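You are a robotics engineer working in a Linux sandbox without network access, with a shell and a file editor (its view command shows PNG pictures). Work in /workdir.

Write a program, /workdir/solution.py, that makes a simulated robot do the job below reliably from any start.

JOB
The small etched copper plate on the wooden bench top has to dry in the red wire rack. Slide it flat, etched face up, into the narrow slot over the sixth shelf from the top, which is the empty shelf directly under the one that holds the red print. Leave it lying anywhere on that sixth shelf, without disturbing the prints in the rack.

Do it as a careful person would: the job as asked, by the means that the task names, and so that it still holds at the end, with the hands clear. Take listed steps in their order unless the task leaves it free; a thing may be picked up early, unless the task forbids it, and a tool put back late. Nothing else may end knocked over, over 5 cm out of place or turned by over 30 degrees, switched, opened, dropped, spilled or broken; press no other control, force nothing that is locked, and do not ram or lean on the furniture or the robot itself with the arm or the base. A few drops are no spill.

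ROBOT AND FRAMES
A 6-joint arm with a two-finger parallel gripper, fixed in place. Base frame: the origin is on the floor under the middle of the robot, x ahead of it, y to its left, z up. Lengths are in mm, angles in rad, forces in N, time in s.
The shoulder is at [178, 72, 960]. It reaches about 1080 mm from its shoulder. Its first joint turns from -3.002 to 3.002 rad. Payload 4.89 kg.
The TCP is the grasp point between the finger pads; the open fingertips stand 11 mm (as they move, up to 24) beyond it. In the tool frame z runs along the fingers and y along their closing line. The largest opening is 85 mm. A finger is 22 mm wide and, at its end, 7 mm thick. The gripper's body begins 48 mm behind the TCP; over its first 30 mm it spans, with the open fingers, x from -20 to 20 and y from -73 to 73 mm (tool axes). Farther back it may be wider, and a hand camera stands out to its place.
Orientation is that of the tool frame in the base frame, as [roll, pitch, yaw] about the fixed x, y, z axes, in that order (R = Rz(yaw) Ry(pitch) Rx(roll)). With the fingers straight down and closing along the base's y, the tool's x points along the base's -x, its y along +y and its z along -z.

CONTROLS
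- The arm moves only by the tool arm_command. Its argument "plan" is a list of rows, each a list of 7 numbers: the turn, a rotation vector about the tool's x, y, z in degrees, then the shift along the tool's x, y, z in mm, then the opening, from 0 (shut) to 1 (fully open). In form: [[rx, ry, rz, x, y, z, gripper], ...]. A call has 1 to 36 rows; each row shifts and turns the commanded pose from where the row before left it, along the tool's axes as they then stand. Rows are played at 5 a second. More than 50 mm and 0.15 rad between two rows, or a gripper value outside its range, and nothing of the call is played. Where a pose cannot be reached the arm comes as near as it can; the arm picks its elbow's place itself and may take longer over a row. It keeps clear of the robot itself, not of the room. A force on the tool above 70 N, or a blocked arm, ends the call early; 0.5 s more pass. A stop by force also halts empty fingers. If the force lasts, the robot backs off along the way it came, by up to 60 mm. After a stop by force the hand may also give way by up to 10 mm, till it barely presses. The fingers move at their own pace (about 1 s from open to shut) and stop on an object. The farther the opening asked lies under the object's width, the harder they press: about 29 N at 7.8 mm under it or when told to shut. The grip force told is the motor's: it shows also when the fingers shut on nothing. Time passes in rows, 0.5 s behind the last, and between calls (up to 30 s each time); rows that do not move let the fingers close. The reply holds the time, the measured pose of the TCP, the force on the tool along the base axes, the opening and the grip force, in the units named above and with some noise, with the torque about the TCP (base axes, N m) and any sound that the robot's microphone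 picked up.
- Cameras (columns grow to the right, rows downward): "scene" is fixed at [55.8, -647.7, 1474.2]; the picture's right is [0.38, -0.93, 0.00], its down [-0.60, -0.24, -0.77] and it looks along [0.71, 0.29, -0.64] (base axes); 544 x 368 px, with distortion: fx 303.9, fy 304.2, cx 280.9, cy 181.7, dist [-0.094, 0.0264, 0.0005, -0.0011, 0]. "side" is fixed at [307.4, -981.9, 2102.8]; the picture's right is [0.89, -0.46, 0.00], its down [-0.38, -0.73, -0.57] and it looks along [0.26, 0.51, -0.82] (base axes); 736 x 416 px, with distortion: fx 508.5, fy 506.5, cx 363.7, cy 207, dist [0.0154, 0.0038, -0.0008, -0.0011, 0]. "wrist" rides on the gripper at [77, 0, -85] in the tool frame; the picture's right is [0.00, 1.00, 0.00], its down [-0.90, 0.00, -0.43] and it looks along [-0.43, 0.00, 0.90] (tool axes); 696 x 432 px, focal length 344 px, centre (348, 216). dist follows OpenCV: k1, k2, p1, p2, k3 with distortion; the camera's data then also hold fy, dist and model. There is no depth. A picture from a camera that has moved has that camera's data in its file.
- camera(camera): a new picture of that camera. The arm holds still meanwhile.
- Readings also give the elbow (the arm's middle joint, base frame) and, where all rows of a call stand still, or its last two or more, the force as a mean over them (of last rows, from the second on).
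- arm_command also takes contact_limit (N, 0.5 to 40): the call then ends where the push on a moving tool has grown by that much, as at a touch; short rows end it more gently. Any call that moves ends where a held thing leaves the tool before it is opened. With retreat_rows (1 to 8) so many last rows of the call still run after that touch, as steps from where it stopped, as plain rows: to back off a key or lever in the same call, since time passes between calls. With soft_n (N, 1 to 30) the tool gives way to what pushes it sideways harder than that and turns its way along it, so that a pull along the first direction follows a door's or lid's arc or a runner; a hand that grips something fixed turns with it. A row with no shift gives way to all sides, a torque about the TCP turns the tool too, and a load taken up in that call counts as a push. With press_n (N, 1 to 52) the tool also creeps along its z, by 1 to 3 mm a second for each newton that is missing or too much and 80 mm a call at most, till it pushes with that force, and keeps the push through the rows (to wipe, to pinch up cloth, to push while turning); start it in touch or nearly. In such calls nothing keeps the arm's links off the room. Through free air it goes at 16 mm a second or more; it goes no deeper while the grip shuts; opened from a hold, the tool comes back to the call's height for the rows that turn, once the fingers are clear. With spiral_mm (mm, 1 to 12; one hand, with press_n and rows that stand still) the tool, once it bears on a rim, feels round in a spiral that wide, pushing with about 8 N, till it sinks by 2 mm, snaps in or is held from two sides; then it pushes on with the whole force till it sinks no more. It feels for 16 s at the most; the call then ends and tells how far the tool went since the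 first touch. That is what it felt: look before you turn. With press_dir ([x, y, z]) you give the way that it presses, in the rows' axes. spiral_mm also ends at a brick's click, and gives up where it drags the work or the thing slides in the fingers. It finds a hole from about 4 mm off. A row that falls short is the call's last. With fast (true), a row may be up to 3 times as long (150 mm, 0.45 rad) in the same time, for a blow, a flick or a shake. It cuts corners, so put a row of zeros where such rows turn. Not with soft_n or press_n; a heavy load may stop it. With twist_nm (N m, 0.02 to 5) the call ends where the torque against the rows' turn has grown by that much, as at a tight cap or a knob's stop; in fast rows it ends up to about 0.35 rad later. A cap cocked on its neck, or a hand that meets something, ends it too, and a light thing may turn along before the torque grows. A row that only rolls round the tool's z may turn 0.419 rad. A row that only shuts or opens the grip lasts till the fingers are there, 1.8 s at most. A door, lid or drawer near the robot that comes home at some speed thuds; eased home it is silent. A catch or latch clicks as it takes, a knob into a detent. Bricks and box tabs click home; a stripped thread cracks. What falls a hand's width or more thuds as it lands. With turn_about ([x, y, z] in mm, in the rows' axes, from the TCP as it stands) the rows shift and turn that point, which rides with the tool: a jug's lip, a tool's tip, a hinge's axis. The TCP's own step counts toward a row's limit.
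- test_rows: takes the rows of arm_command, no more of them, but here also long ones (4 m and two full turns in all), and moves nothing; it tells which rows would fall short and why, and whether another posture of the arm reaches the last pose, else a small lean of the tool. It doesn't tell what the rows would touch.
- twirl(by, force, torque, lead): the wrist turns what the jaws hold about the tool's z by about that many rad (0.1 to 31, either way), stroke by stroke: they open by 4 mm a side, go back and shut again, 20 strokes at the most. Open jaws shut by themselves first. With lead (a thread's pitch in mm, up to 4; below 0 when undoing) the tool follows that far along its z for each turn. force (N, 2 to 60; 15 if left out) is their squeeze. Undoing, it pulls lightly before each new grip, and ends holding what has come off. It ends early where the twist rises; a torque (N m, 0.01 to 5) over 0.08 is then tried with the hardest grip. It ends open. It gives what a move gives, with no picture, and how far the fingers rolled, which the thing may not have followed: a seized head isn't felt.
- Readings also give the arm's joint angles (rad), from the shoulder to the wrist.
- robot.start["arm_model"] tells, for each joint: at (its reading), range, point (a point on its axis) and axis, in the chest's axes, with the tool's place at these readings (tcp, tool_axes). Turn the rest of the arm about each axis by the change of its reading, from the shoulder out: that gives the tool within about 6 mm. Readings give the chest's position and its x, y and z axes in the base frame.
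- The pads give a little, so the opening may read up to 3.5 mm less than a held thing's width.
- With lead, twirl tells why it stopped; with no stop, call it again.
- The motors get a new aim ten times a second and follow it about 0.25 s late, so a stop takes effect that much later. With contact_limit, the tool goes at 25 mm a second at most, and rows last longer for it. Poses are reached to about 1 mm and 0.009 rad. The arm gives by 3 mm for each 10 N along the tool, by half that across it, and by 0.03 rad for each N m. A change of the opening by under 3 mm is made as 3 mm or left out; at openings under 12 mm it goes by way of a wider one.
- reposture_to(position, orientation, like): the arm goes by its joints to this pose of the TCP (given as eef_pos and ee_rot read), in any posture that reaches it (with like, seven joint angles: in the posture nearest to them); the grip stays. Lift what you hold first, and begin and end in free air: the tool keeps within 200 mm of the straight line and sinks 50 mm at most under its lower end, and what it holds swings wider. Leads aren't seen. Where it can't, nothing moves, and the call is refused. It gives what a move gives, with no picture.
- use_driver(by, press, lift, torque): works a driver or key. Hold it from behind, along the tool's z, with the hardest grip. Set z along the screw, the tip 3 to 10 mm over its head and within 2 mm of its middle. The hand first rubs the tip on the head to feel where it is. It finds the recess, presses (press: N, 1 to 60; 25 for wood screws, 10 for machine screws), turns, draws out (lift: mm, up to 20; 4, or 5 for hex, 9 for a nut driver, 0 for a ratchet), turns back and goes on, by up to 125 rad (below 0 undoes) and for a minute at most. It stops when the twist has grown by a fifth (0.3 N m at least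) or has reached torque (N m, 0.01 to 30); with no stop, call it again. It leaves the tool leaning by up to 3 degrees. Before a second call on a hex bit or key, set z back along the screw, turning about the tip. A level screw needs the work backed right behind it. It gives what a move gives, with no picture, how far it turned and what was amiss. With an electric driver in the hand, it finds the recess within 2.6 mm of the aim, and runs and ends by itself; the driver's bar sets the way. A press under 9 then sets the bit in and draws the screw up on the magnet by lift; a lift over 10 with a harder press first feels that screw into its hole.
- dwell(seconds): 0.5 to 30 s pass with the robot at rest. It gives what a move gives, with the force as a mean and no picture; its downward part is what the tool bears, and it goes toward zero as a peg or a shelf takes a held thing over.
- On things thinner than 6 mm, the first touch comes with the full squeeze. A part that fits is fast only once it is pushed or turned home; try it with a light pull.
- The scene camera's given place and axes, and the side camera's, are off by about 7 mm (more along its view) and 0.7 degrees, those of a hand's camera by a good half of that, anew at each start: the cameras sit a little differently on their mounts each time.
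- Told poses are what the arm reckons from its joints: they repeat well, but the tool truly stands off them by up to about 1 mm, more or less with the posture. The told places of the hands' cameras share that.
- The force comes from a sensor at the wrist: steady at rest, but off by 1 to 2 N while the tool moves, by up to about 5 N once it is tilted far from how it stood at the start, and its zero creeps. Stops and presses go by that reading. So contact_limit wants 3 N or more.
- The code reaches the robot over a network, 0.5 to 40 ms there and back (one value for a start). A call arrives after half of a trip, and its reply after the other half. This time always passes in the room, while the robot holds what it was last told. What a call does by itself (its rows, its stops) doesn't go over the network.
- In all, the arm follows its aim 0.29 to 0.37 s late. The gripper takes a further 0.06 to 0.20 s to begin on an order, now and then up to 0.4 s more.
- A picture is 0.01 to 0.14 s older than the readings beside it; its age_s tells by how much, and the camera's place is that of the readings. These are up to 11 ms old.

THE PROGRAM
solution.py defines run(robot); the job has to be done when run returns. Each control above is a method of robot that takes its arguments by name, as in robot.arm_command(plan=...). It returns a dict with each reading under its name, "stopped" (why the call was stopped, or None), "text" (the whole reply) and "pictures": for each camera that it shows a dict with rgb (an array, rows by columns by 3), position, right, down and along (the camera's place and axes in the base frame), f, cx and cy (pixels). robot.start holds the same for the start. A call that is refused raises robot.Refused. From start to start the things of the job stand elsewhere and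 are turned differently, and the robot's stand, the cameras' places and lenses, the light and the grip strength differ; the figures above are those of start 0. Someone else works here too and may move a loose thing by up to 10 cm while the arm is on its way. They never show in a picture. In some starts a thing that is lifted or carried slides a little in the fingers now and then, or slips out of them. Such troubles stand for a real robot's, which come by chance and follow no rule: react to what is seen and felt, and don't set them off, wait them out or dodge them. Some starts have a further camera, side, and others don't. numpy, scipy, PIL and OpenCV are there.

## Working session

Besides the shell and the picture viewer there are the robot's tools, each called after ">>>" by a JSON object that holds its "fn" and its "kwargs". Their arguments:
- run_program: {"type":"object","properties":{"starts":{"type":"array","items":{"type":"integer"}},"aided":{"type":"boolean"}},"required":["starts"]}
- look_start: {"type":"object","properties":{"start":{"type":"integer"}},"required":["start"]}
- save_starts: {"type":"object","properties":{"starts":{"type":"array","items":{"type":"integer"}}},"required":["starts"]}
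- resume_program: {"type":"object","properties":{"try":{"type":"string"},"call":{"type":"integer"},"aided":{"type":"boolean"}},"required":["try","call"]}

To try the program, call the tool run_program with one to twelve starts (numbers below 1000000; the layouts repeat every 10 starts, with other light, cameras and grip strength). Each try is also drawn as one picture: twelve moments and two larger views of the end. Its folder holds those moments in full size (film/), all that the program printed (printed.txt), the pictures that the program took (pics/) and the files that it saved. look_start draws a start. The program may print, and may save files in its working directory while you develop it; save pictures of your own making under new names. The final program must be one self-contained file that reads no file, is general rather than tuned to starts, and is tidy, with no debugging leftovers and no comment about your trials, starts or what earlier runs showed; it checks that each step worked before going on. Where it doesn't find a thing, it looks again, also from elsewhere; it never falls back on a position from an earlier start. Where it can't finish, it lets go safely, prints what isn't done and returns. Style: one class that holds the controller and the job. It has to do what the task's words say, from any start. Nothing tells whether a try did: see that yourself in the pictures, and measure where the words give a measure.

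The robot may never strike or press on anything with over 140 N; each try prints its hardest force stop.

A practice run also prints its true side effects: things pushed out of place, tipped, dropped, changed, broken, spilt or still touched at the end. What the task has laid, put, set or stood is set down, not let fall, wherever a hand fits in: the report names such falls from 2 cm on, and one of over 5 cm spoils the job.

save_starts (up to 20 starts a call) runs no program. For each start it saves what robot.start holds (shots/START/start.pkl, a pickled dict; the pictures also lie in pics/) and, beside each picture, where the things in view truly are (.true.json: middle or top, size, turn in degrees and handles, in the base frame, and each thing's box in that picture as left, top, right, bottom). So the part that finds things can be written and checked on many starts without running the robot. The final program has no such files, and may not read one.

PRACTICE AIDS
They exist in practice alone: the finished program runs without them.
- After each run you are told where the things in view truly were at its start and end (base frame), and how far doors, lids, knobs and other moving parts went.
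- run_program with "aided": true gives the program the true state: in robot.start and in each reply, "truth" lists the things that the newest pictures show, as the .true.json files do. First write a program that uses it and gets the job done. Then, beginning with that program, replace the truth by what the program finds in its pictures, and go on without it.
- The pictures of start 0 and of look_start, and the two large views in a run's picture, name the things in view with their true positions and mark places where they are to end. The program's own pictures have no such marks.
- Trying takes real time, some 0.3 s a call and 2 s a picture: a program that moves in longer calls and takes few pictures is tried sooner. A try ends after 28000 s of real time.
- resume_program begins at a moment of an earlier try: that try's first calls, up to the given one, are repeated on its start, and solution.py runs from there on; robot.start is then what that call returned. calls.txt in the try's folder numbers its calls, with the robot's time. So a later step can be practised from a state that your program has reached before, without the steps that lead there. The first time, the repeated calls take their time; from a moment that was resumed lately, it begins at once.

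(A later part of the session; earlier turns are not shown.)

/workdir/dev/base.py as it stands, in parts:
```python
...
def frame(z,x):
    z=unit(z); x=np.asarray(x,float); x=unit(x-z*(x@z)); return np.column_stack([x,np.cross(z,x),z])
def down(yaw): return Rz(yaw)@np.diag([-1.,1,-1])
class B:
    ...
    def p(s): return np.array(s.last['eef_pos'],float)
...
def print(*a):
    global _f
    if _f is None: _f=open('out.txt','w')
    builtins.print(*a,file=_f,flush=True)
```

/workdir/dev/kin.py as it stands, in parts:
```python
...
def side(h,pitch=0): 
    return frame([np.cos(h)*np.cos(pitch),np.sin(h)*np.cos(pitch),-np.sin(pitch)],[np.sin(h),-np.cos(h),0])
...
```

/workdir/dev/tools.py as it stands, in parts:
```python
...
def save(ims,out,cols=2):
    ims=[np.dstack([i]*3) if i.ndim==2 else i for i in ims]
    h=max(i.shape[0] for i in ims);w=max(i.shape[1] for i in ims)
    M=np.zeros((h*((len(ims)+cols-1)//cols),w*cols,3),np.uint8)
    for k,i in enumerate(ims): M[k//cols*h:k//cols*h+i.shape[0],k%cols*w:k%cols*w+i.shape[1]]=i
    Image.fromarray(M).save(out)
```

View /workdir/pics/m.png

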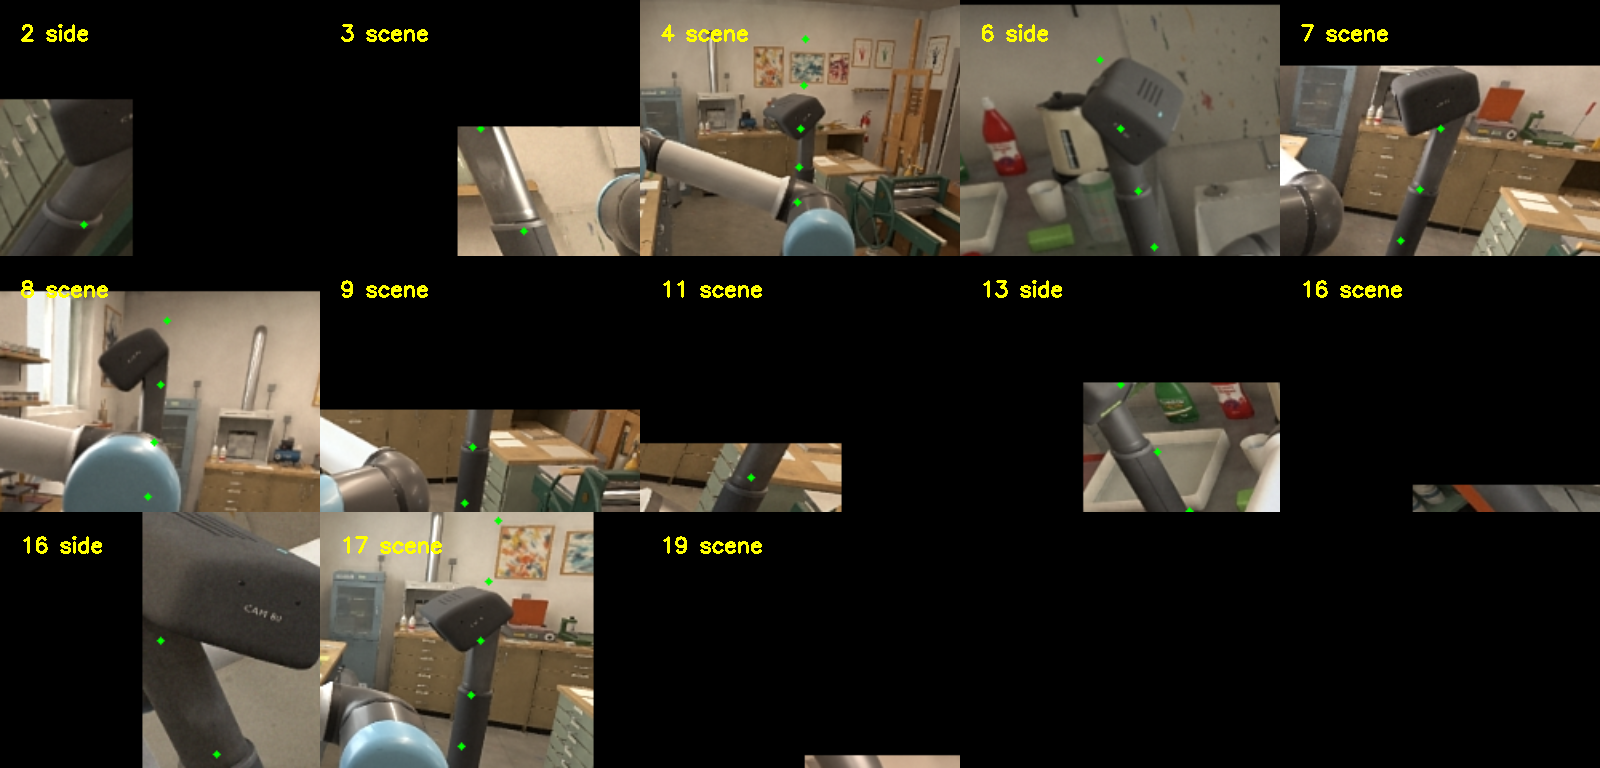

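View /workdir/pics/m2.png

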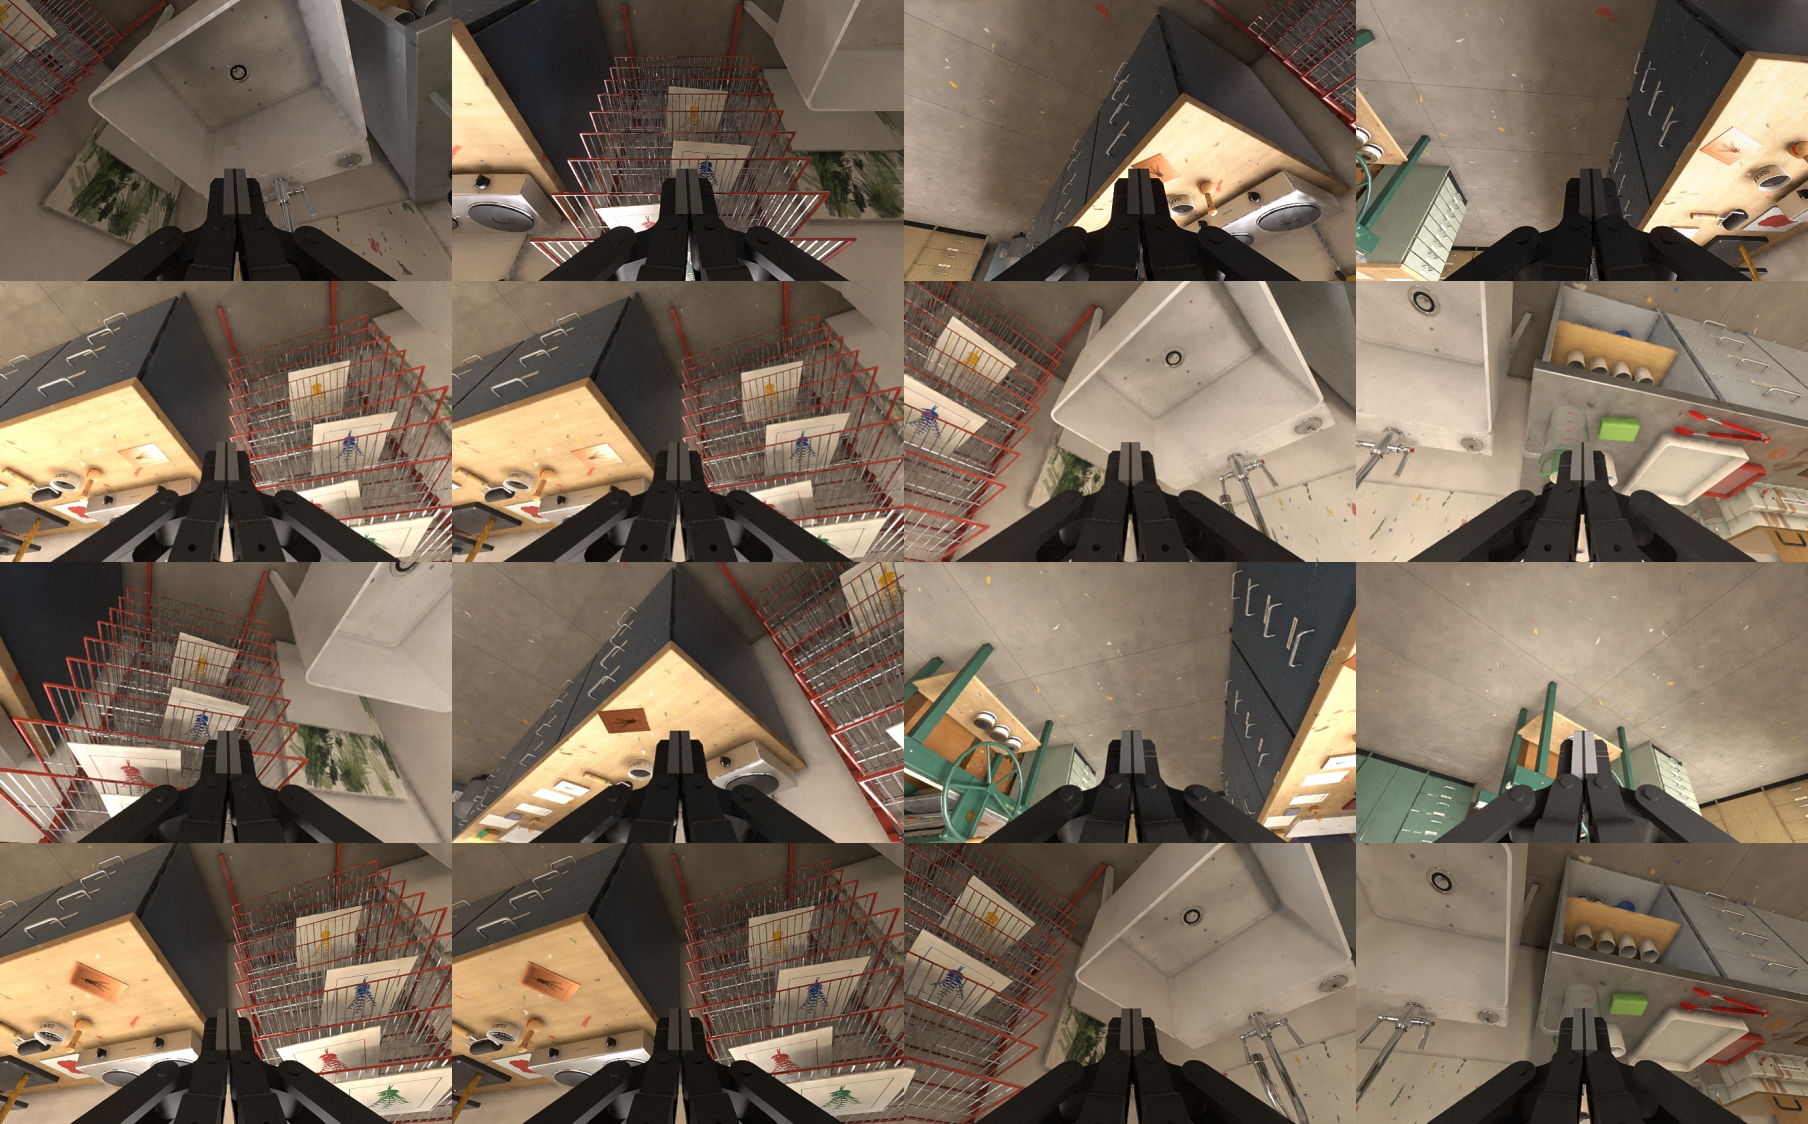

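```bash
cd /workdir/dev; cat > core.py <<'E'
"""Put the etched copper plate on the sixth shelf of the red drying rack.

The plate is wider than the jaws and too thin to pinch off the bench, so the shut
fingers slide it part way over the end of the bench, where it is taken by its faces.
It is carried flat into the slot, set down, and slid in until it lies wholly on the
shelf. Lengths are in mm, angles in rad, and all places in the base frame.
"""
import cv2
import numpy as np
from scipy import ndimage, signal, sparse
from scipy.sparse import csgraph
from scipy.spatial.transform import Rotation

UP = np.array([0.0, 0.0, 1.0])


class PlateJob:
    """The arm's controller, its vision and the job."""

    PLATE = np.array([100.0, 130.0])
    THICKNESS = 3.0
    SHELF_NUMBER = 6
    TIP = 24.0                      # the shut fingertips stand this far beyond the TCP
    CAMERA = np.array([77.0, 0.0, -85.0])
    # The shut hand in the wrist picture, with a margin, in focal lengths from the centre.
    HAND_OUTLINE = np.array([[-0.17, 0.06], [0.17, 0.06], [0.21, 0.31], [0.38, 0.31], [0.84, 0.66],
                             [-0.84, 0.66], [-0.38, 0.31], [-0.21, 0.31]])

    def __init__(self, robot):
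        self.robot = robot
        self.reply = robot.start
        self.opening = 0.0
        self.pivot = np.array([*robot.start["arm_model"]["point"][0][:2], 0.0])

    # ---------------------------------------------------------------- geometry

    @staticmethod
    def heading(angle):
        return np.array([np.cos(angle), np.sin(angle), 0.0])

    @staticmethod
    def turn(angle):
        return Rotation.from_euler("z", angle).as_matrix()

    @staticmethod
    def angle_of(vector):
        return float(np.arctan2(vector[1], vector[0]))

    def hanging(self, angle, lean=0.0):
        """Tool axes with the fingers down, leaning towards `angle`; the camera is behind them."""
        return Rotation.from_euler("xyz", [np.pi, lean, angle + np.pi]).as_matrix()

    def level(self, angle, dip=0.0):
        """Tool axes with the fingers along `angle`, one over the other; the camera is to their right."""
        return Rotation.from_euler("xyz", [-np.pi / 2 - dip, 0.0, angle - np.pi / 2]).as_matrix()

    # ------------------------------------------------------------------ motion

    @property
    def tcp(self):
        return np.array(self.reply["eef_pos"], float)

    @property
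    def axes(self):
        return Rotation.from_euler("xyz", self.reply["ee_rot"]).as_matrix()

    def rows(self, way, step=45.0, swivel=0.14):
        """Rows that lead through the poses of `way`, each a place and tool axes."""
        place, axes, rows = self.tcp, self.axes, []
        for goal, goal_axes in way:
            twist = Rotation.from_matrix(axes.T @ goal_axes).as_rotvec()
            count = int(max(np.linalg.norm(goal - place) / step, np.linalg.norm(twist) / swivel)) + 1
            for _ in range(count):
                shift = axes.T @ (goal - place) / count
                rows.append([*np.degrees(twist / count).tolist(), *shift.tolist(), self.opening])
                axes = axes @ Rotation.from_rotvec(twist / count).as_matrix()
            place = goal
        return rows

    def arc(self, goal, goal_axes):
        """Poses that lead to a goal by swinging round the first joint."""
        ends = [self.tcp - self.pivot, goal - self.pivot]
        polar = np.array([[self.angle_of(p), np.hypot(*p[:2]), p[2]] for p in ends])
        first = self.turn(-polar[0, 0]) @ self.axes
        twist = Rotation.from_matrix(first.T @ self.turn(-polar[1, 0]) @ goal_axes).as_rotvec()
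        way = []
        for t in np.linspace(0, 1, int(abs(polar[1, 0] - polar[0, 0]) / 0.2) + 2)[1:]:
            bearing, radius, height = polar[0] + t * (polar[1] - polar[0])
            way.append((self.pivot + radius * self.heading(bearing) + height * UP,
                        self.turn(bearing) @ first @ Rotation.from_rotvec(t * twist).as_matrix()))
        return way

    def reachable(self, way):
        return "would fall short" not in self.robot.test_rows(plan=self.rows(way, np.inf, np.inf))

    def follow(self, way, step=45.0, swivel=0.14, **options):
        """Move through the poses of `way`; tell whether that went without a stop."""
        rows = self.rows(way, step, swivel)
        for first in range(0, len(rows), 36):
            self.reply = self.robot.arm_command(plan=rows[first:first + 36], **options)
            if self.reply["stopped"] or "out of reach" in self.reply["text"]:
                return False
        return True

    def swing(self, poses):
        """Swing to the first of `poses` that is in reach; tell whether there was one."""
        for pose in poses:
            way = self.arc(*pose)
            if self.reachable(way):
                return self.follow(way)
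        return False

    # ---------------------------------------------------------------- pictures

    def snap(self):
        """A wrist picture, with its logarithmic colours and the mask of what the hand leaves free."""
        return self.prepare(self.robot.camera(camera="wrist")["pictures"]["wrist"])

    def prepare(self, picture):
        view = dict(picture)
        view["axes"] = np.array([view["right"], view["down"], view["along"]], float)
        view["colour"] = np.log(cv2.GaussianBlur(view["rgb"].astype(np.float32), (0, 0), 0.7) + 8)
        free = np.ones(view["rgb"].shape[:2], np.uint8)
        cv2.fillPoly(free, [np.int32(self.HAND_OUTLINE * view["f"] + [view["cx"], view["cy"]])], 0)
        view["free"] = free
        return view

    @staticmethod
    def rays(view, mask):
        """Directions of the pixels of `mask`."""
        row, column = np.nonzero(mask)
        return np.column_stack([(column + 0.5 - view["cx"]) / view["f"], (row + 0.5 - view["cy"]) / view["f"],
                                np.ones(len(row))]) @ view["axes"]

    @staticmethod
    def sample(view, points, layer="colour"):
        """A layer of a view at a grid of points, and which of the points the view shows."""
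        local = np.float32((points - view["position"]) @ view["axes"].T)
        depth = np.maximum(local[..., 2], 1e-3)
        column = np.float32(np.clip(view["cx"] - 0.5 + view["f"] * local[..., 0] / depth, -9, 9999))
        row = np.float32(np.clip(view["cy"] - 0.5 + view["f"] * local[..., 1] / depth, -9, 9999))
        return (cv2.remap(view[layer], column, row, cv2.INTER_LINEAR, borderMode=cv2.BORDER_REPLICATE),
                cv2.remap(view["free"], column, row, cv2.INTER_NEAREST) > 0)

    def grid(self, centre, reach, cell, angle=0.0):
        """A level square of points round `centre`; its first index runs along `angle`."""
        steps = np.arange(-reach, reach + cell / 2, cell)
        return (centre + steps[:, None, None] * self.heading(angle)
                + steps[None, :, None] * self.heading(angle + np.pi / 2))

    @staticmethod
    def tints(colour):
        """Red over green, and green over blue."""
        return colour[..., 0] - colour[..., 1], colour[..., 1] - colour[..., 2]

    def red_bars(self, view):
        """Mask of thin red things."""
        red, yellow = self.tints(view["colour"])
        redness = red - np.maximum(yellow, 0)
        ridge = cv2.morphologyEx(redness, cv2.MORPH_TOPHAT, np.ones((15, 15), np.uint8))
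        return (ridge > 0.25) & (redness > 0.2) & (view["free"] > 0)

    def wooden(self, colour):
        red, yellow = self.tints(colour)
        return (yellow > 0.24) & (red > 0.03) & (red < 0.8 * yellow) & (colour[..., 0] > np.log(120))

    # ------------------------------------------------------------------ survey

    def lookout(self, bearing, radius, height, lean):
        return self.pivot + radius * self.heading(bearing) + height * UP, self.hanging(bearing, lean)

    def survey(self, bearings):
        """Pictures of the surroundings from near the robot's own column."""
        views = []
        for bearing in bearings:
            if self.swing(self.lookout(bearing * share, 390, 1170, 0.45) for share in (1, 0.85, 0.7)):
                views.append(self.snap())
        return views

    def rack_bearing(self, views):
        """The direction in which most thin red things stand."""
        bearings = []
        for view in views:
            rays = self.rays(view, self.red_bars(view))
            spread = np.hypot(rays[:, 0], rays[:, 1])
            rays = (rays / spread[:, None])[rays[:, 2] > -1.7 * spread]
            points = view["position"] + 400 * rays - self.pivot
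            bearings += np.arctan2(points[:, 1], points[:, 0]).tolist()
        bearings = np.array(bearings)
        if len(bearings) < 500:
            return None
        counts, edges = np.histogram(bearings, 72, (-np.pi, np.pi))
        peak = edges[np.argmax(ndimage.gaussian_filter1d(counts.astype(float), 3, mode="wrap"))]
        return float(np.mean(np.percentile(bearings[abs(bearings - peak) < 0.7], [5, 95])))

    def bench_spot(self, views):
        """The rough middle of the part of the wooden top that is in reach."""
        points = self.grid(self.pivot + 850 * UP, 950, 10)
        wood = np.hypot(*(points - self.pivot)[..., :2].transpose(2, 0, 1)) < 950
        votes = np.zeros_like(wood)
        for view in views:
            colour, seen = self.sample(view, points)
            votes |= seen & self.wooden(colour)
        labels, count = ndimage.label(ndimage.binary_opening(wood & votes, iterations=2))
        if count == 0:
            return None
        return points[labels == 1 + np.argmax(np.bincount(labels.ravel())[1:])].mean(0)
E
cat > off.py <<'E'
from tools import *
import types,importlib,sys
def job(mod='core'):
    m=importlib.import_module(mod)
    r=types.SimpleNamespace(start=pickle.load(open('/workdir/shots/0/start.pkl','rb')))
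    return m.PlateJob(r)
STAND={0:(0,430,-400),1:(0,430,-350),2:(-45,480,-350),3:(45,380,-400),4:(0,430,-350),5:(0,430,-400),6:(-45,430,-300),7:(0,430,-350),8:(-45,480,-350),9:(0,430,-350)}
def room(s):
    a,x,y=STAND[s%10];a=np.radians(a);T=np.array([[np.cos(a),-np.sin(a),0],[np.sin(a),np.cos(a),0],[0,0,1]])
    return a,T,np.array([x,y,880.])
E
python3 -c "
from off import *
j=job(); ims=[]
from kin import side,down,frame
print(np.abs(j.level(.3,.2)-side(.3,.2)).max(), np.abs(j.hanging(.3)-down(.3)).max(), j.hanging(0,.3)[:,2])
for s in range(20,30):
    L=[j.prepare(d) for d in pickle.load(open(f'../runs/008_start{s}/log.pkl','rb'))]
    a,T,c=room(s); rc=T@(c+[240,420,0])
    print(s,np.degrees(j.rack_bearing(L)).round(),np.degrees(j.angle_of(rc-j.pivot)).round(), (T.T@j.bench_spot(L)-c).round())
    if s in(20,22):
      for v in L:
        im=v['rgb'].copy(); im[j.red_bars(v)]=[0,255,255]; im[j.wooden(v['colour'])]=[0,255,0]; im[v['free']==0]//=2; im[v['free']==0]+=np.uint8([0,0,80]); ims.append(cv2.resize(im,None,fx=.6,fy=.6,interpolation=cv2.INTER_AREA))
save(ims,'../pics/m.png',4)
"
```

```text
1.1102230246251565e-16 3.3306690738754696e-16 [ 0.3   0.   -0.96]
20 4.0 2.0 [363. -97. -30.]
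21 7.0 7.0 [ 170. -209.  -30.]
22 -41.0 -43.0 [ 134. -172.  -30.]
23 45.0 51.0 [ 174. -133.  -30.]
24 7.0 7.0 [ 180. -194.  -30.]
25 1.0 2.0 [ 179. -188.  -30.]
26 -38.0 -38.0 [ 171. -200.  -30.]
27 7.0 7.0 [ 164. -199.  -30.]
28 -47.0 -43.0 [259. -98. -30.]
29 6.0 7.0 [ 174. -218.  -30.]
```

View /workdir/pics/m.png

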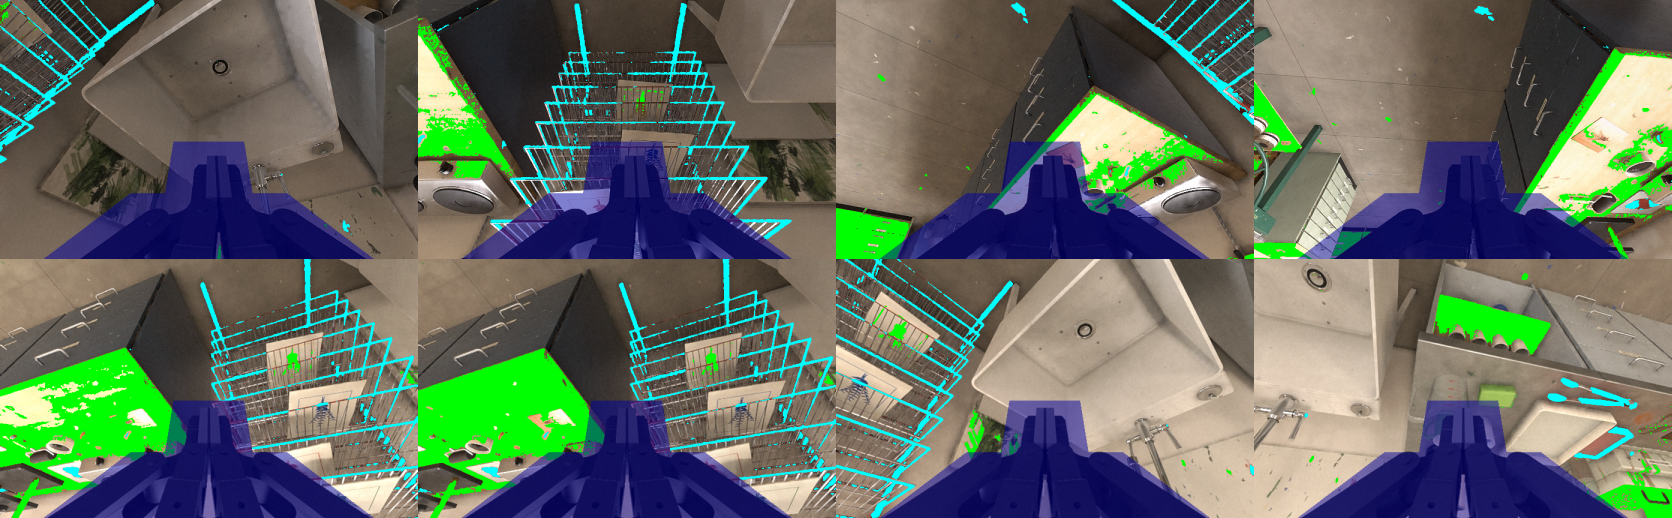

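```bash
cd /workdir; ls; ls dev runs; cat dev/core.py
```

```text
dev
montage.py
pics
runs
shots
solution.py
start0
dev:
base.py
core.py
e1.py
e2.py
e3.py
e4.py
e5.py
e6.py
e7.py
kin.py
kin2.py
off.py
tools.py

runs:
002_start1
003_start0
004_start5
005_start5
006_start5
007_start5
008_start20
008_start21
008_start22
008_start23
008_start24
008_start25
008_start26
008_start27
008_start28
008_start29
009_start28
"""Put the etched copper plate on the sixth shelf of the red drying rack.

The plate is wider than the jaws and too thin to pinch off the bench, so the shut
fingers slide it part way over the end of the bench, where it is taken by its faces.
It is carried flat into the slot, set down, and slid in until it lies wholly on the
shelf. Lengths are in mm, angles in rad, and all places in the base frame.
"""
import cv2
import numpy as np
from scipy import ndimage, signal, sparse
from scipy.sparse import csgraph
from scipy.spatial.transform import Rotation

UP = np.array([0.0, 0.0, 1.0])


class PlateJob:
    """The arm's controller, its vision and the job."""

    PLATE = np.array([100.0, 130.0])
    THICKNESS = 3.0
    SHELF_NUMBER = 6
    TIP = 24.0                      # the shut fingertips stand this far beyond the TCP
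    CAMERA = np.array([77.0, 0.0, -85.0])
    # The shut hand in the wrist picture, with a margin, in focal lengths from the centre.
    HAND_OUTLINE = np.array([[-0.17, 0.06], [0.17, 0.06], [0.21, 0.31], [0.38, 0.31], [0.84, 0.66],
                             [-0.84, 0.66], [-0.38, 0.31], [-0.21, 0.31]])

    def __init__(self, robot):
        self.robot = robot
        self.reply = robot.start
        self.opening = 0.0
        self.pivot = np.array([*robot.start["arm_model"]["point"][0][:2], 0.0])

    # ---------------------------------------------------------------- geometry

    @staticmethod
    def heading(angle):
        return np.array([np.cos(angle), np.sin(angle), 0.0])

    @staticmethod
    def turn(angle):
        return Rotation.from_euler("z", angle).as_matrix()

    @staticmethod
    def angle_of(vector):
        return float(np.arctan2(vector[1], vector[0]))

    def hanging(self, angle, lean=0.0):
        """Tool axes with the fingers down, leaning towards `angle`; the camera is behind them."""
        return Rotation.from_euler("xyz", [np.pi, lean, angle + np.pi]).as_matrix()

    def level(self, angle, dip=0.0):
        """Tool axes with the fingers along `angle`, one over the other; the camera is to their right."""
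        return Rotation.from_euler("xyz", [-np.pi / 2 - dip, 0.0, angle - np.pi / 2]).as_matrix()

    # ------------------------------------------------------------------ motion

    @property
    def tcp(self):
        return np.array(self.reply["eef_pos"], float)

    @property
    def axes(self):
        return Rotation.from_euler("xyz", self.reply["ee_rot"]).as_matrix()

    def rows(self, way, step=45.0, swivel=0.14):
        """Rows that lead through the poses of `way`, each a place and tool axes."""
        place, axes, rows = self.tcp, self.axes, []
        for goal, goal_axes in way:
            twist = Rotation.from_matrix(axes.T @ goal_axes).as_rotvec()
            count = int(max(np.linalg.norm(goal - place) / step, np.linalg.norm(twist) / swivel)) + 1
            for _ in range(count):
                shift = axes.T @ (goal - place) / count
                rows.append([*np.degrees(twist / count).tolist(), *shift.tolist(), self.opening])
                axes = axes @ Rotation.from_rotvec(twist / count).as_matrix()
            place = goal
        return rows

    def arc(self, goal, goal_axes):
        """Poses that lead to a goal by swinging round the first joint."""
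        ends = [self.tcp - self.pivot, goal - self.pivot]
        polar = np.array([[self.angle_of(p), np.hypot(*p[:2]), p[2]] for p in ends])
        first = self.turn(-polar[0, 0]) @ self.axes
        twist = Rotation.from_matrix(first.T @ self.turn(-polar[1, 0]) @ goal_axes).as_rotvec()
        way = []
        for t in np.linspace(0, 1, int(abs(polar[1, 0] - polar[0, 0]) / 0.2) + 2)[1:]:
            bearing, radius, height = polar[0] + t * (polar[1] - polar[0])
            way.append((self.pivot + radius * self.heading(bearing) + height * UP,
                        self.turn(bearing) @ first @ Rotation.from_rotvec(t * twist).as_matrix()))
        return way

    def reachable(self, way):
        return "would fall short" not in self.robot.test_rows(plan=self.rows(way, np.inf, np.inf))

    def follow(self, way, step=45.0, swivel=0.14, **options):
        """Move through the poses of `way`; tell whether that went without a stop."""
        rows = self.rows(way, step, swivel)
        for first in range(0, len(rows), 36):
            self.reply = self.robot.arm_command(plan=rows[first:first + 36], **options)
            if self.reply["stopped"] or "out of reach" in self.reply["text"]:
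                return False
        return True

    def swing(self, poses):
        """Swing to the first of `poses` that is in reach; tell whether there was one."""
        for pose in poses:
            way = self.arc(*pose)
            if self.reachable(way):
                return self.follow(way)
        return False

    # ---------------------------------------------------------------- pictures

    def snap(self):
        """A wrist picture, with its logarithmic colours and the mask of what the hand leaves free."""
        return self.prepare(self.robot.camera(camera="wrist")["pictures"]["wrist"])

    def prepare(self, picture):
        view = dict(picture)
        view["axes"] = np.array([view["right"], view["down"], view["along"]], float)
        view["colour"] = np.log(cv2.GaussianBlur(view["rgb"].astype(np.float32), (0, 0), 0.7) + 8)
        free = np.ones(view["rgb"].shape[:2], np.uint8)
        cv2.fillPoly(free, [np.int32(self.HAND_OUTLINE * view["f"] + [view["cx"], view["cy"]])], 0)
        view["free"] = free
        return view

    @staticmethod
    def rays(view, mask):
        """Directions of the pixels of `mask`."""
        row, column = np.nonzero(mask)
        return np.column_stack([(column + 0.5 - view["cx"]) / view["f"], (row + 0.5 - view["cy"]) / view["f"],
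                                np.ones(len(row))]) @ view["axes"]

    @staticmethod
    def sample(view, points, layer="colour"):
        """A layer of a view at a grid of points, and which of the points the view shows."""
        local = np.float32((points - view["position"]) @ view["axes"].T)
        depth = np.maximum(local[..., 2], 1e-3)
        column = np.float32(np.clip(view["cx"] - 0.5 + view["f"] * local[..., 0] / depth, -9, 9999))
        row = np.float32(np.clip(view["cy"] - 0.5 + view["f"] * local[..., 1] / depth, -9, 9999))
        return (cv2.remap(view[layer], column, row, cv2.INTER_LINEAR, borderMode=cv2.BORDER_REPLICATE),
                cv2.remap(view["free"], column, row, cv2.INTER_NEAREST) > 0)

    def grid(self, centre, reach, cell, angle=0.0):
        """A level square of points round `centre`; its first index runs along `angle`."""
        steps = np.arange(-reach, reach + cell / 2, cell)
        return (centre + steps[:, None, None] * self.heading(angle)
                + steps[None, :, None] * self.heading(angle + np.pi / 2))

    @staticmethod
    def tints(colour):
        """Red over green, and green over blue."""
        return colour[..., 0] - colour[..., 1], colour[..., 1] - colour[..., 2]

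    def red_bars(self, view):
        """Mask of thin red things."""
        red, yellow = self.tints(view["colour"])
        redness = red - np.maximum(yellow, 0)
        ridge = cv2.morphologyEx(redness, cv2.MORPH_TOPHAT, np.ones((15, 15), np.uint8))
        return (ridge > 0.25) & (redness > 0.2) & (view["free"] > 0)

    def wooden(self, colour):
        red, yellow = self.tints(colour)
        return (yellow > 0.24) & (red > 0.03) & (red < 0.8 * yellow) & (colour[..., 0] > np.log(120))

    # ------------------------------------------------------------------ survey

    def lookout(self, bearing, radius, height, lean):
        return self.pivot + radius * self.heading(bearing) + height * UP, self.hanging(bearing, lean)

    def survey(self, bearings):
        """Pictures of the surroundings from near the robot's own column."""
        views = []
        for bearing in bearings:
            if self.swing(self.lookout(bearing * share, 390, 1170, 0.45) for share in (1, 0.85, 0.7)):
                views.append(self.snap())
        return views

    def rack_bearing(self, views):
        """The direction in which most thin red things stand."""
        bearings = []
        for view in views:
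            rays = self.rays(view, self.red_bars(view))
            spread = np.hypot(rays[:, 0], rays[:, 1])
            rays = (rays / spread[:, None])[rays[:, 2] > -1.7 * spread]
            points = view["position"] + 400 * rays - self.pivot
            bearings += np.arctan2(points[:, 1], points[:, 0]).tolist()
        bearings = np.array(bearings)
        if len(bearings) < 500:
            return None
        counts, edges = np.histogram(bearings, 72, (-np.pi, np.pi))
        peak = edges[np.argmax(ndimage.gaussian_filter1d(counts.astype(float), 3, mode="wrap"))]
        return float(np.mean(np.percentile(bearings[abs(bearings - peak) < 0.7], [5, 95])))

    def bench_spot(self, views):
        """The rough middle of the part of the wooden top that is in reach."""
        points = self.grid(self.pivot + 850 * UP, 950, 10)
        wood = np.hypot(*(points - self.pivot)[..., :2].transpose(2, 0, 1)) < 950
        votes = np.zeros_like(wood)
        for view in views:
            colour, seen = self.sample(view, points)
            votes |= seen & self.wooden(colour)
        labels, count = ndimage.label(ndimage.binary_opening(wood & votes, iterations=2))
        if count == 0:
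            return None
        return points[labels == 1 + np.argmax(np.bincount(labels.ravel())[1:])].mean(0)
```

```bash
cd /workdir; cat dev/base.py dev/kin2.py dev/off.py dev/tools.py; cat montage.py
```

```text
import numpy as np, cv2, pickle
from scipy.spatial.transform import Rotation as Rot
np.set_printoptions(precision=2, suppress=True, linewidth=160)
def unit(v):
    v=np.asarray(v,float); return v/np.linalg.norm(v)
def Rz(a): return Rot.from_euler('z',a).as_matrix()
def frame(z,x):
    z=unit(z); x=np.asarray(x,float); x=unit(x-z*(x@z)); return np.column_stack([x,np.cross(z,x),z])
def down(yaw): return Rz(yaw)@np.diag([-1.,1,-1])
class B:
    def __init__(s,robot):
        s.r=robot; s.last=robot.start; s.g=min(1,robot.start['grip_width']/85); s.n=0; s.log=[]
    @property
    def p(s): return np.array(s.last['eef_pos'],float)
    @property
    def R(s): return Rot.from_euler('xyz',s.last['ee_rot']).as_matrix()
    def rows(s,way,g=None,step=45,turn=0.14):
        g=s.g if g is None else g
        p,R=s.p,s.R; out=[]
        for q,S in way:
            q=np.asarray(q,float); S=R if S is None else S
            rv=Rot.from_matrix(R.T@S).as_rotvec()
            n=max(1,int(np.ceil(max(np.linalg.norm(q-p)/step,np.linalg.norm(rv)/turn))))
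            d=(q-p)/n; dR=Rot.from_rotvec(rv/n).as_matrix()
            for i in range(n):
                out.append([*map(float,np.degrees(rv/n)),*map(float,R.T@d),float(g)]); R=R@dR
            p=q
        return out
    def cmd(s,rows,tag='',**kw):
        for i in range(0,len(rows),36):
            s.last=s.r.arm_command(plan=rows[i:i+36],**kw)
            s.g=rows[i:i+36][-1][6]
            if s.last['stopped']: break
        s.show(tag); return s.last
    def show(s,tag):
        l=s.last
        print(tag,'t',l['time'],'p',l['eef_pos'],'r',l['ee_rot'],'F',l['contact_force'],'T',l['wrist_torque'],'w',l['grip_width'],l['finger_force'],'q',l['joint angles'],'STOP' if l['stopped'] else '',l['stopped'] or '')
    def go(s,p,R=None,g=None,step=45,turn=0.14,tag='',**kw):
        return s.cmd(s.rows([(p,R)],g,step,turn),tag,**kw)
    def pic(s,cam='wrist',tag=''):
        r=s.r.camera(camera=cam); s.last=r if 'eef_pos' in r else s.last
        d=dict(r['pictures'][cam]); d['truth']=r.get('truth'); d['p']=s.p; d['R']=s.R; d['tag']=tag; d['cam']=cam; d['w']=s.last['grip_width']
        s.log.append(d); pickle.dump(s.log,open('log.pkl','wb'))
        for t in r.get('truth') or []:
            if 'plate'in t['name'] and 'etched' in t['name']: print('   truth',t['centre'],t['yaw'],t['tilt'],t['foot_top_z'])
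        return d
import builtins
_f=None
def print(*a):
    global _f
    if _f is None: _f=open('out.txt','w')
    builtins.print(*a,file=_f,flush=True)
class Kin:
    def __init__(s,start):
        M=start['arm_model']; J=[0,1,3,4,5,6]; s.J=J
        s.at=np.array(M['at'])[J]; s.rng=np.array(M['range'])[J]; c=np.array(start['chest position'])
        s.pt=np.array(M['point'])[J]+c; s.ax=np.array([unit(M['axis'][j]) for j in J]); s.tcp=np.array(M['tcp'])+c; s.TA=np.array(M['tool_axes']).T
    def fk(s,q):
        R=np.eye(3);t=np.zeros(3);P=[];A=[]
        for i in range(6):
            P.append(R@s.pt[i]+t);A.append(R@s.ax[i])
            S=cv2.Rodrigues(s.ax[i]*(q[i]-s.at[i]))[0]
            t=R@(s.pt[i]-S@s.pt[i])+t;R=R@S
        return R@s.tcp+t,R@s.TA,np.array(P),np.array(A)
    def ik(s,p,R,q,n=80):
        q=np.array(q,float)
        for _ in range(n):
            t,S,P,A=s.fk(q)
            e=np.r_[(p-t)/200,Rot.from_matrix(R@S.T).as_rotvec()]
            if np.abs(e).max()<1e-4:return q
            Jm=np.vstack([np.cross(A,t-P).T/200,A.T])
            dq=Jm.T@np.linalg.solve(Jm@Jm.T+1e-4*np.eye(6),e)
            q+=dq*min(1,.3/np.abs(dq).max())
def side(h,pitch=0): 
    return frame([np.cos(h)*np.cos(pitch),np.sin(h)*np.cos(pitch),-np.sin(pitch)],[np.sin(h),-np.cos(h),0])
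def jmove(b,k,q,tag='jmove'):
    p,R,_,_=k.fk(q)
    b.last=b.r.reposture_to(position=p.tolist(),orientation=Rot.from_matrix(R).as_euler('xyz').tolist(),like=np.insert(q,2,0).tolist()); b.show(tag)
def plate(b,cam='wrist'):
    d=b.pic(cam)
    for t in d['truth']:
        if t['name']=='etched plate': return np.array(t['centre']),t['yaw']
from tools import *
import types,importlib,sys
def job(mod='core'):
    m=importlib.import_module(mod)
    r=types.SimpleNamespace(start=pickle.load(open('/workdir/shots/0/start.pkl','rb')))
    return m.PlateJob(r)
STAND={0:(0,430,-400),1:(0,430,-350),2:(-45,480,-350),3:(45,380,-400),4:(0,430,-350),5:(0,430,-400),6:(-45,430,-300),7:(0,430,-350),8:(-45,480,-350),9:(0,430,-350)}
def room(s):
    a,x,y=STAND[s%10];a=np.radians(a);T=np.array([[np.cos(a),-np.sin(a),0],[np.sin(a),np.cos(a),0],[0,0,1]])
    return a,T,np.array([x,y,880.])
import numpy as np, cv2, pickle, json
from PIL import Image
def project(c,P):
    P=np.asarray(P,float)-c['position']
    x=P@np.array(c['right']);y=P@np.array(c['down']);z=P@np.array(c['along'])
    z=np.where(z<1,np.nan,z); x=x/z;y=y/z
    if 'dist' in c:
        k1,k2,p1,p2,k3=c['dist'];r=x*x+y*y;s=1+k1*r+k2*r*r+k3*r**3
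        x,y=x*s+2*p1*x*y+p2*(r+2*x*x),y*s+p1*(r+2*y*y)+2*p2*x*y
    return np.stack([c['cx']+c['f']*x,c['cy']+c.get('fy',c['f'])*y],-1)
def rect(c,x0,x1,y0,y1,z,res=1.,T=None):
    X,Y=np.meshgrid(np.arange(x1,x0,-res),np.arange(y1,y0,-res),indexing='ij')
    P=np.stack([X,Y,np.full_like(X,z)],-1)
    if T is not None: P=P@T.T
    uv=np.nan_to_num(project(c,P),nan=-9).astype(np.float32)
    return cv2.remap(c['rgb'],uv[...,0]-.5,uv[...,1]-.5,cv2.INTER_LINEAR)
def grid(im,x0,x1,y0,y1,res=1.,d=100):
    im=im.copy()
    for x in np.arange(np.ceil(x0/d)*d,x1,d):
        r=int((x1-x)/res); cv2.line(im,(0,r),(im.shape[1],r),(0,255,255),1); cv2.putText(im,str(int(x)),(2,r-2),0,.4,(0,255,0))
    for y in np.arange(np.ceil(y0/d)*d,y1,d):
        r=int((y1-y)/res); cv2.line(im,(r,0),(r,im.shape[0]),(0,255,255),1); cv2.putText(im,str(int(y)),(r+2,12),0,.4,(0,255,0))
    return im
def save(ims,out,cols=2):
    ims=[np.dstack([i]*3) if i.ndim==2 else i for i in ims]
    h=max(i.shape[0] for i in ims);w=max(i.shape[1] for i in ims)
    M=np.zeros((h*((len(ims)+cols-1)//cols),w*cols,3),np.uint8)
    for k,i in enumerate(ims): M[k//cols*h:k//cols*h+i.shape[0],k%cols*w:k%cols*w+i.shape[1]]=i
    Image.fromarray(M).save(out)
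import sys
from PIL import Image
def montage(files,out,cols=2,scale=1):
    ims=[Image.open(f).convert('RGB') for f in files]
    if scale!=1: ims=[i.resize((int(i.width*scale),int(i.height*scale)),Image.LANCZOS) for i in ims]
    w=max(i.width for i in ims);h=max(i.height for i in ims)
    rows=(len(ims)+cols-1)//cols
    M=Image.new('RGB',(w*cols,h*rows))
    for k,i in enumerate(ims): M.paste(i,((k%cols)*w,(k//cols)*h))
    M.save(out)
if __name__=='__main__':
    montage(sys.argv[4:],sys.argv[1],int(sys.argv[2]),float(sys.argv[3]))
```

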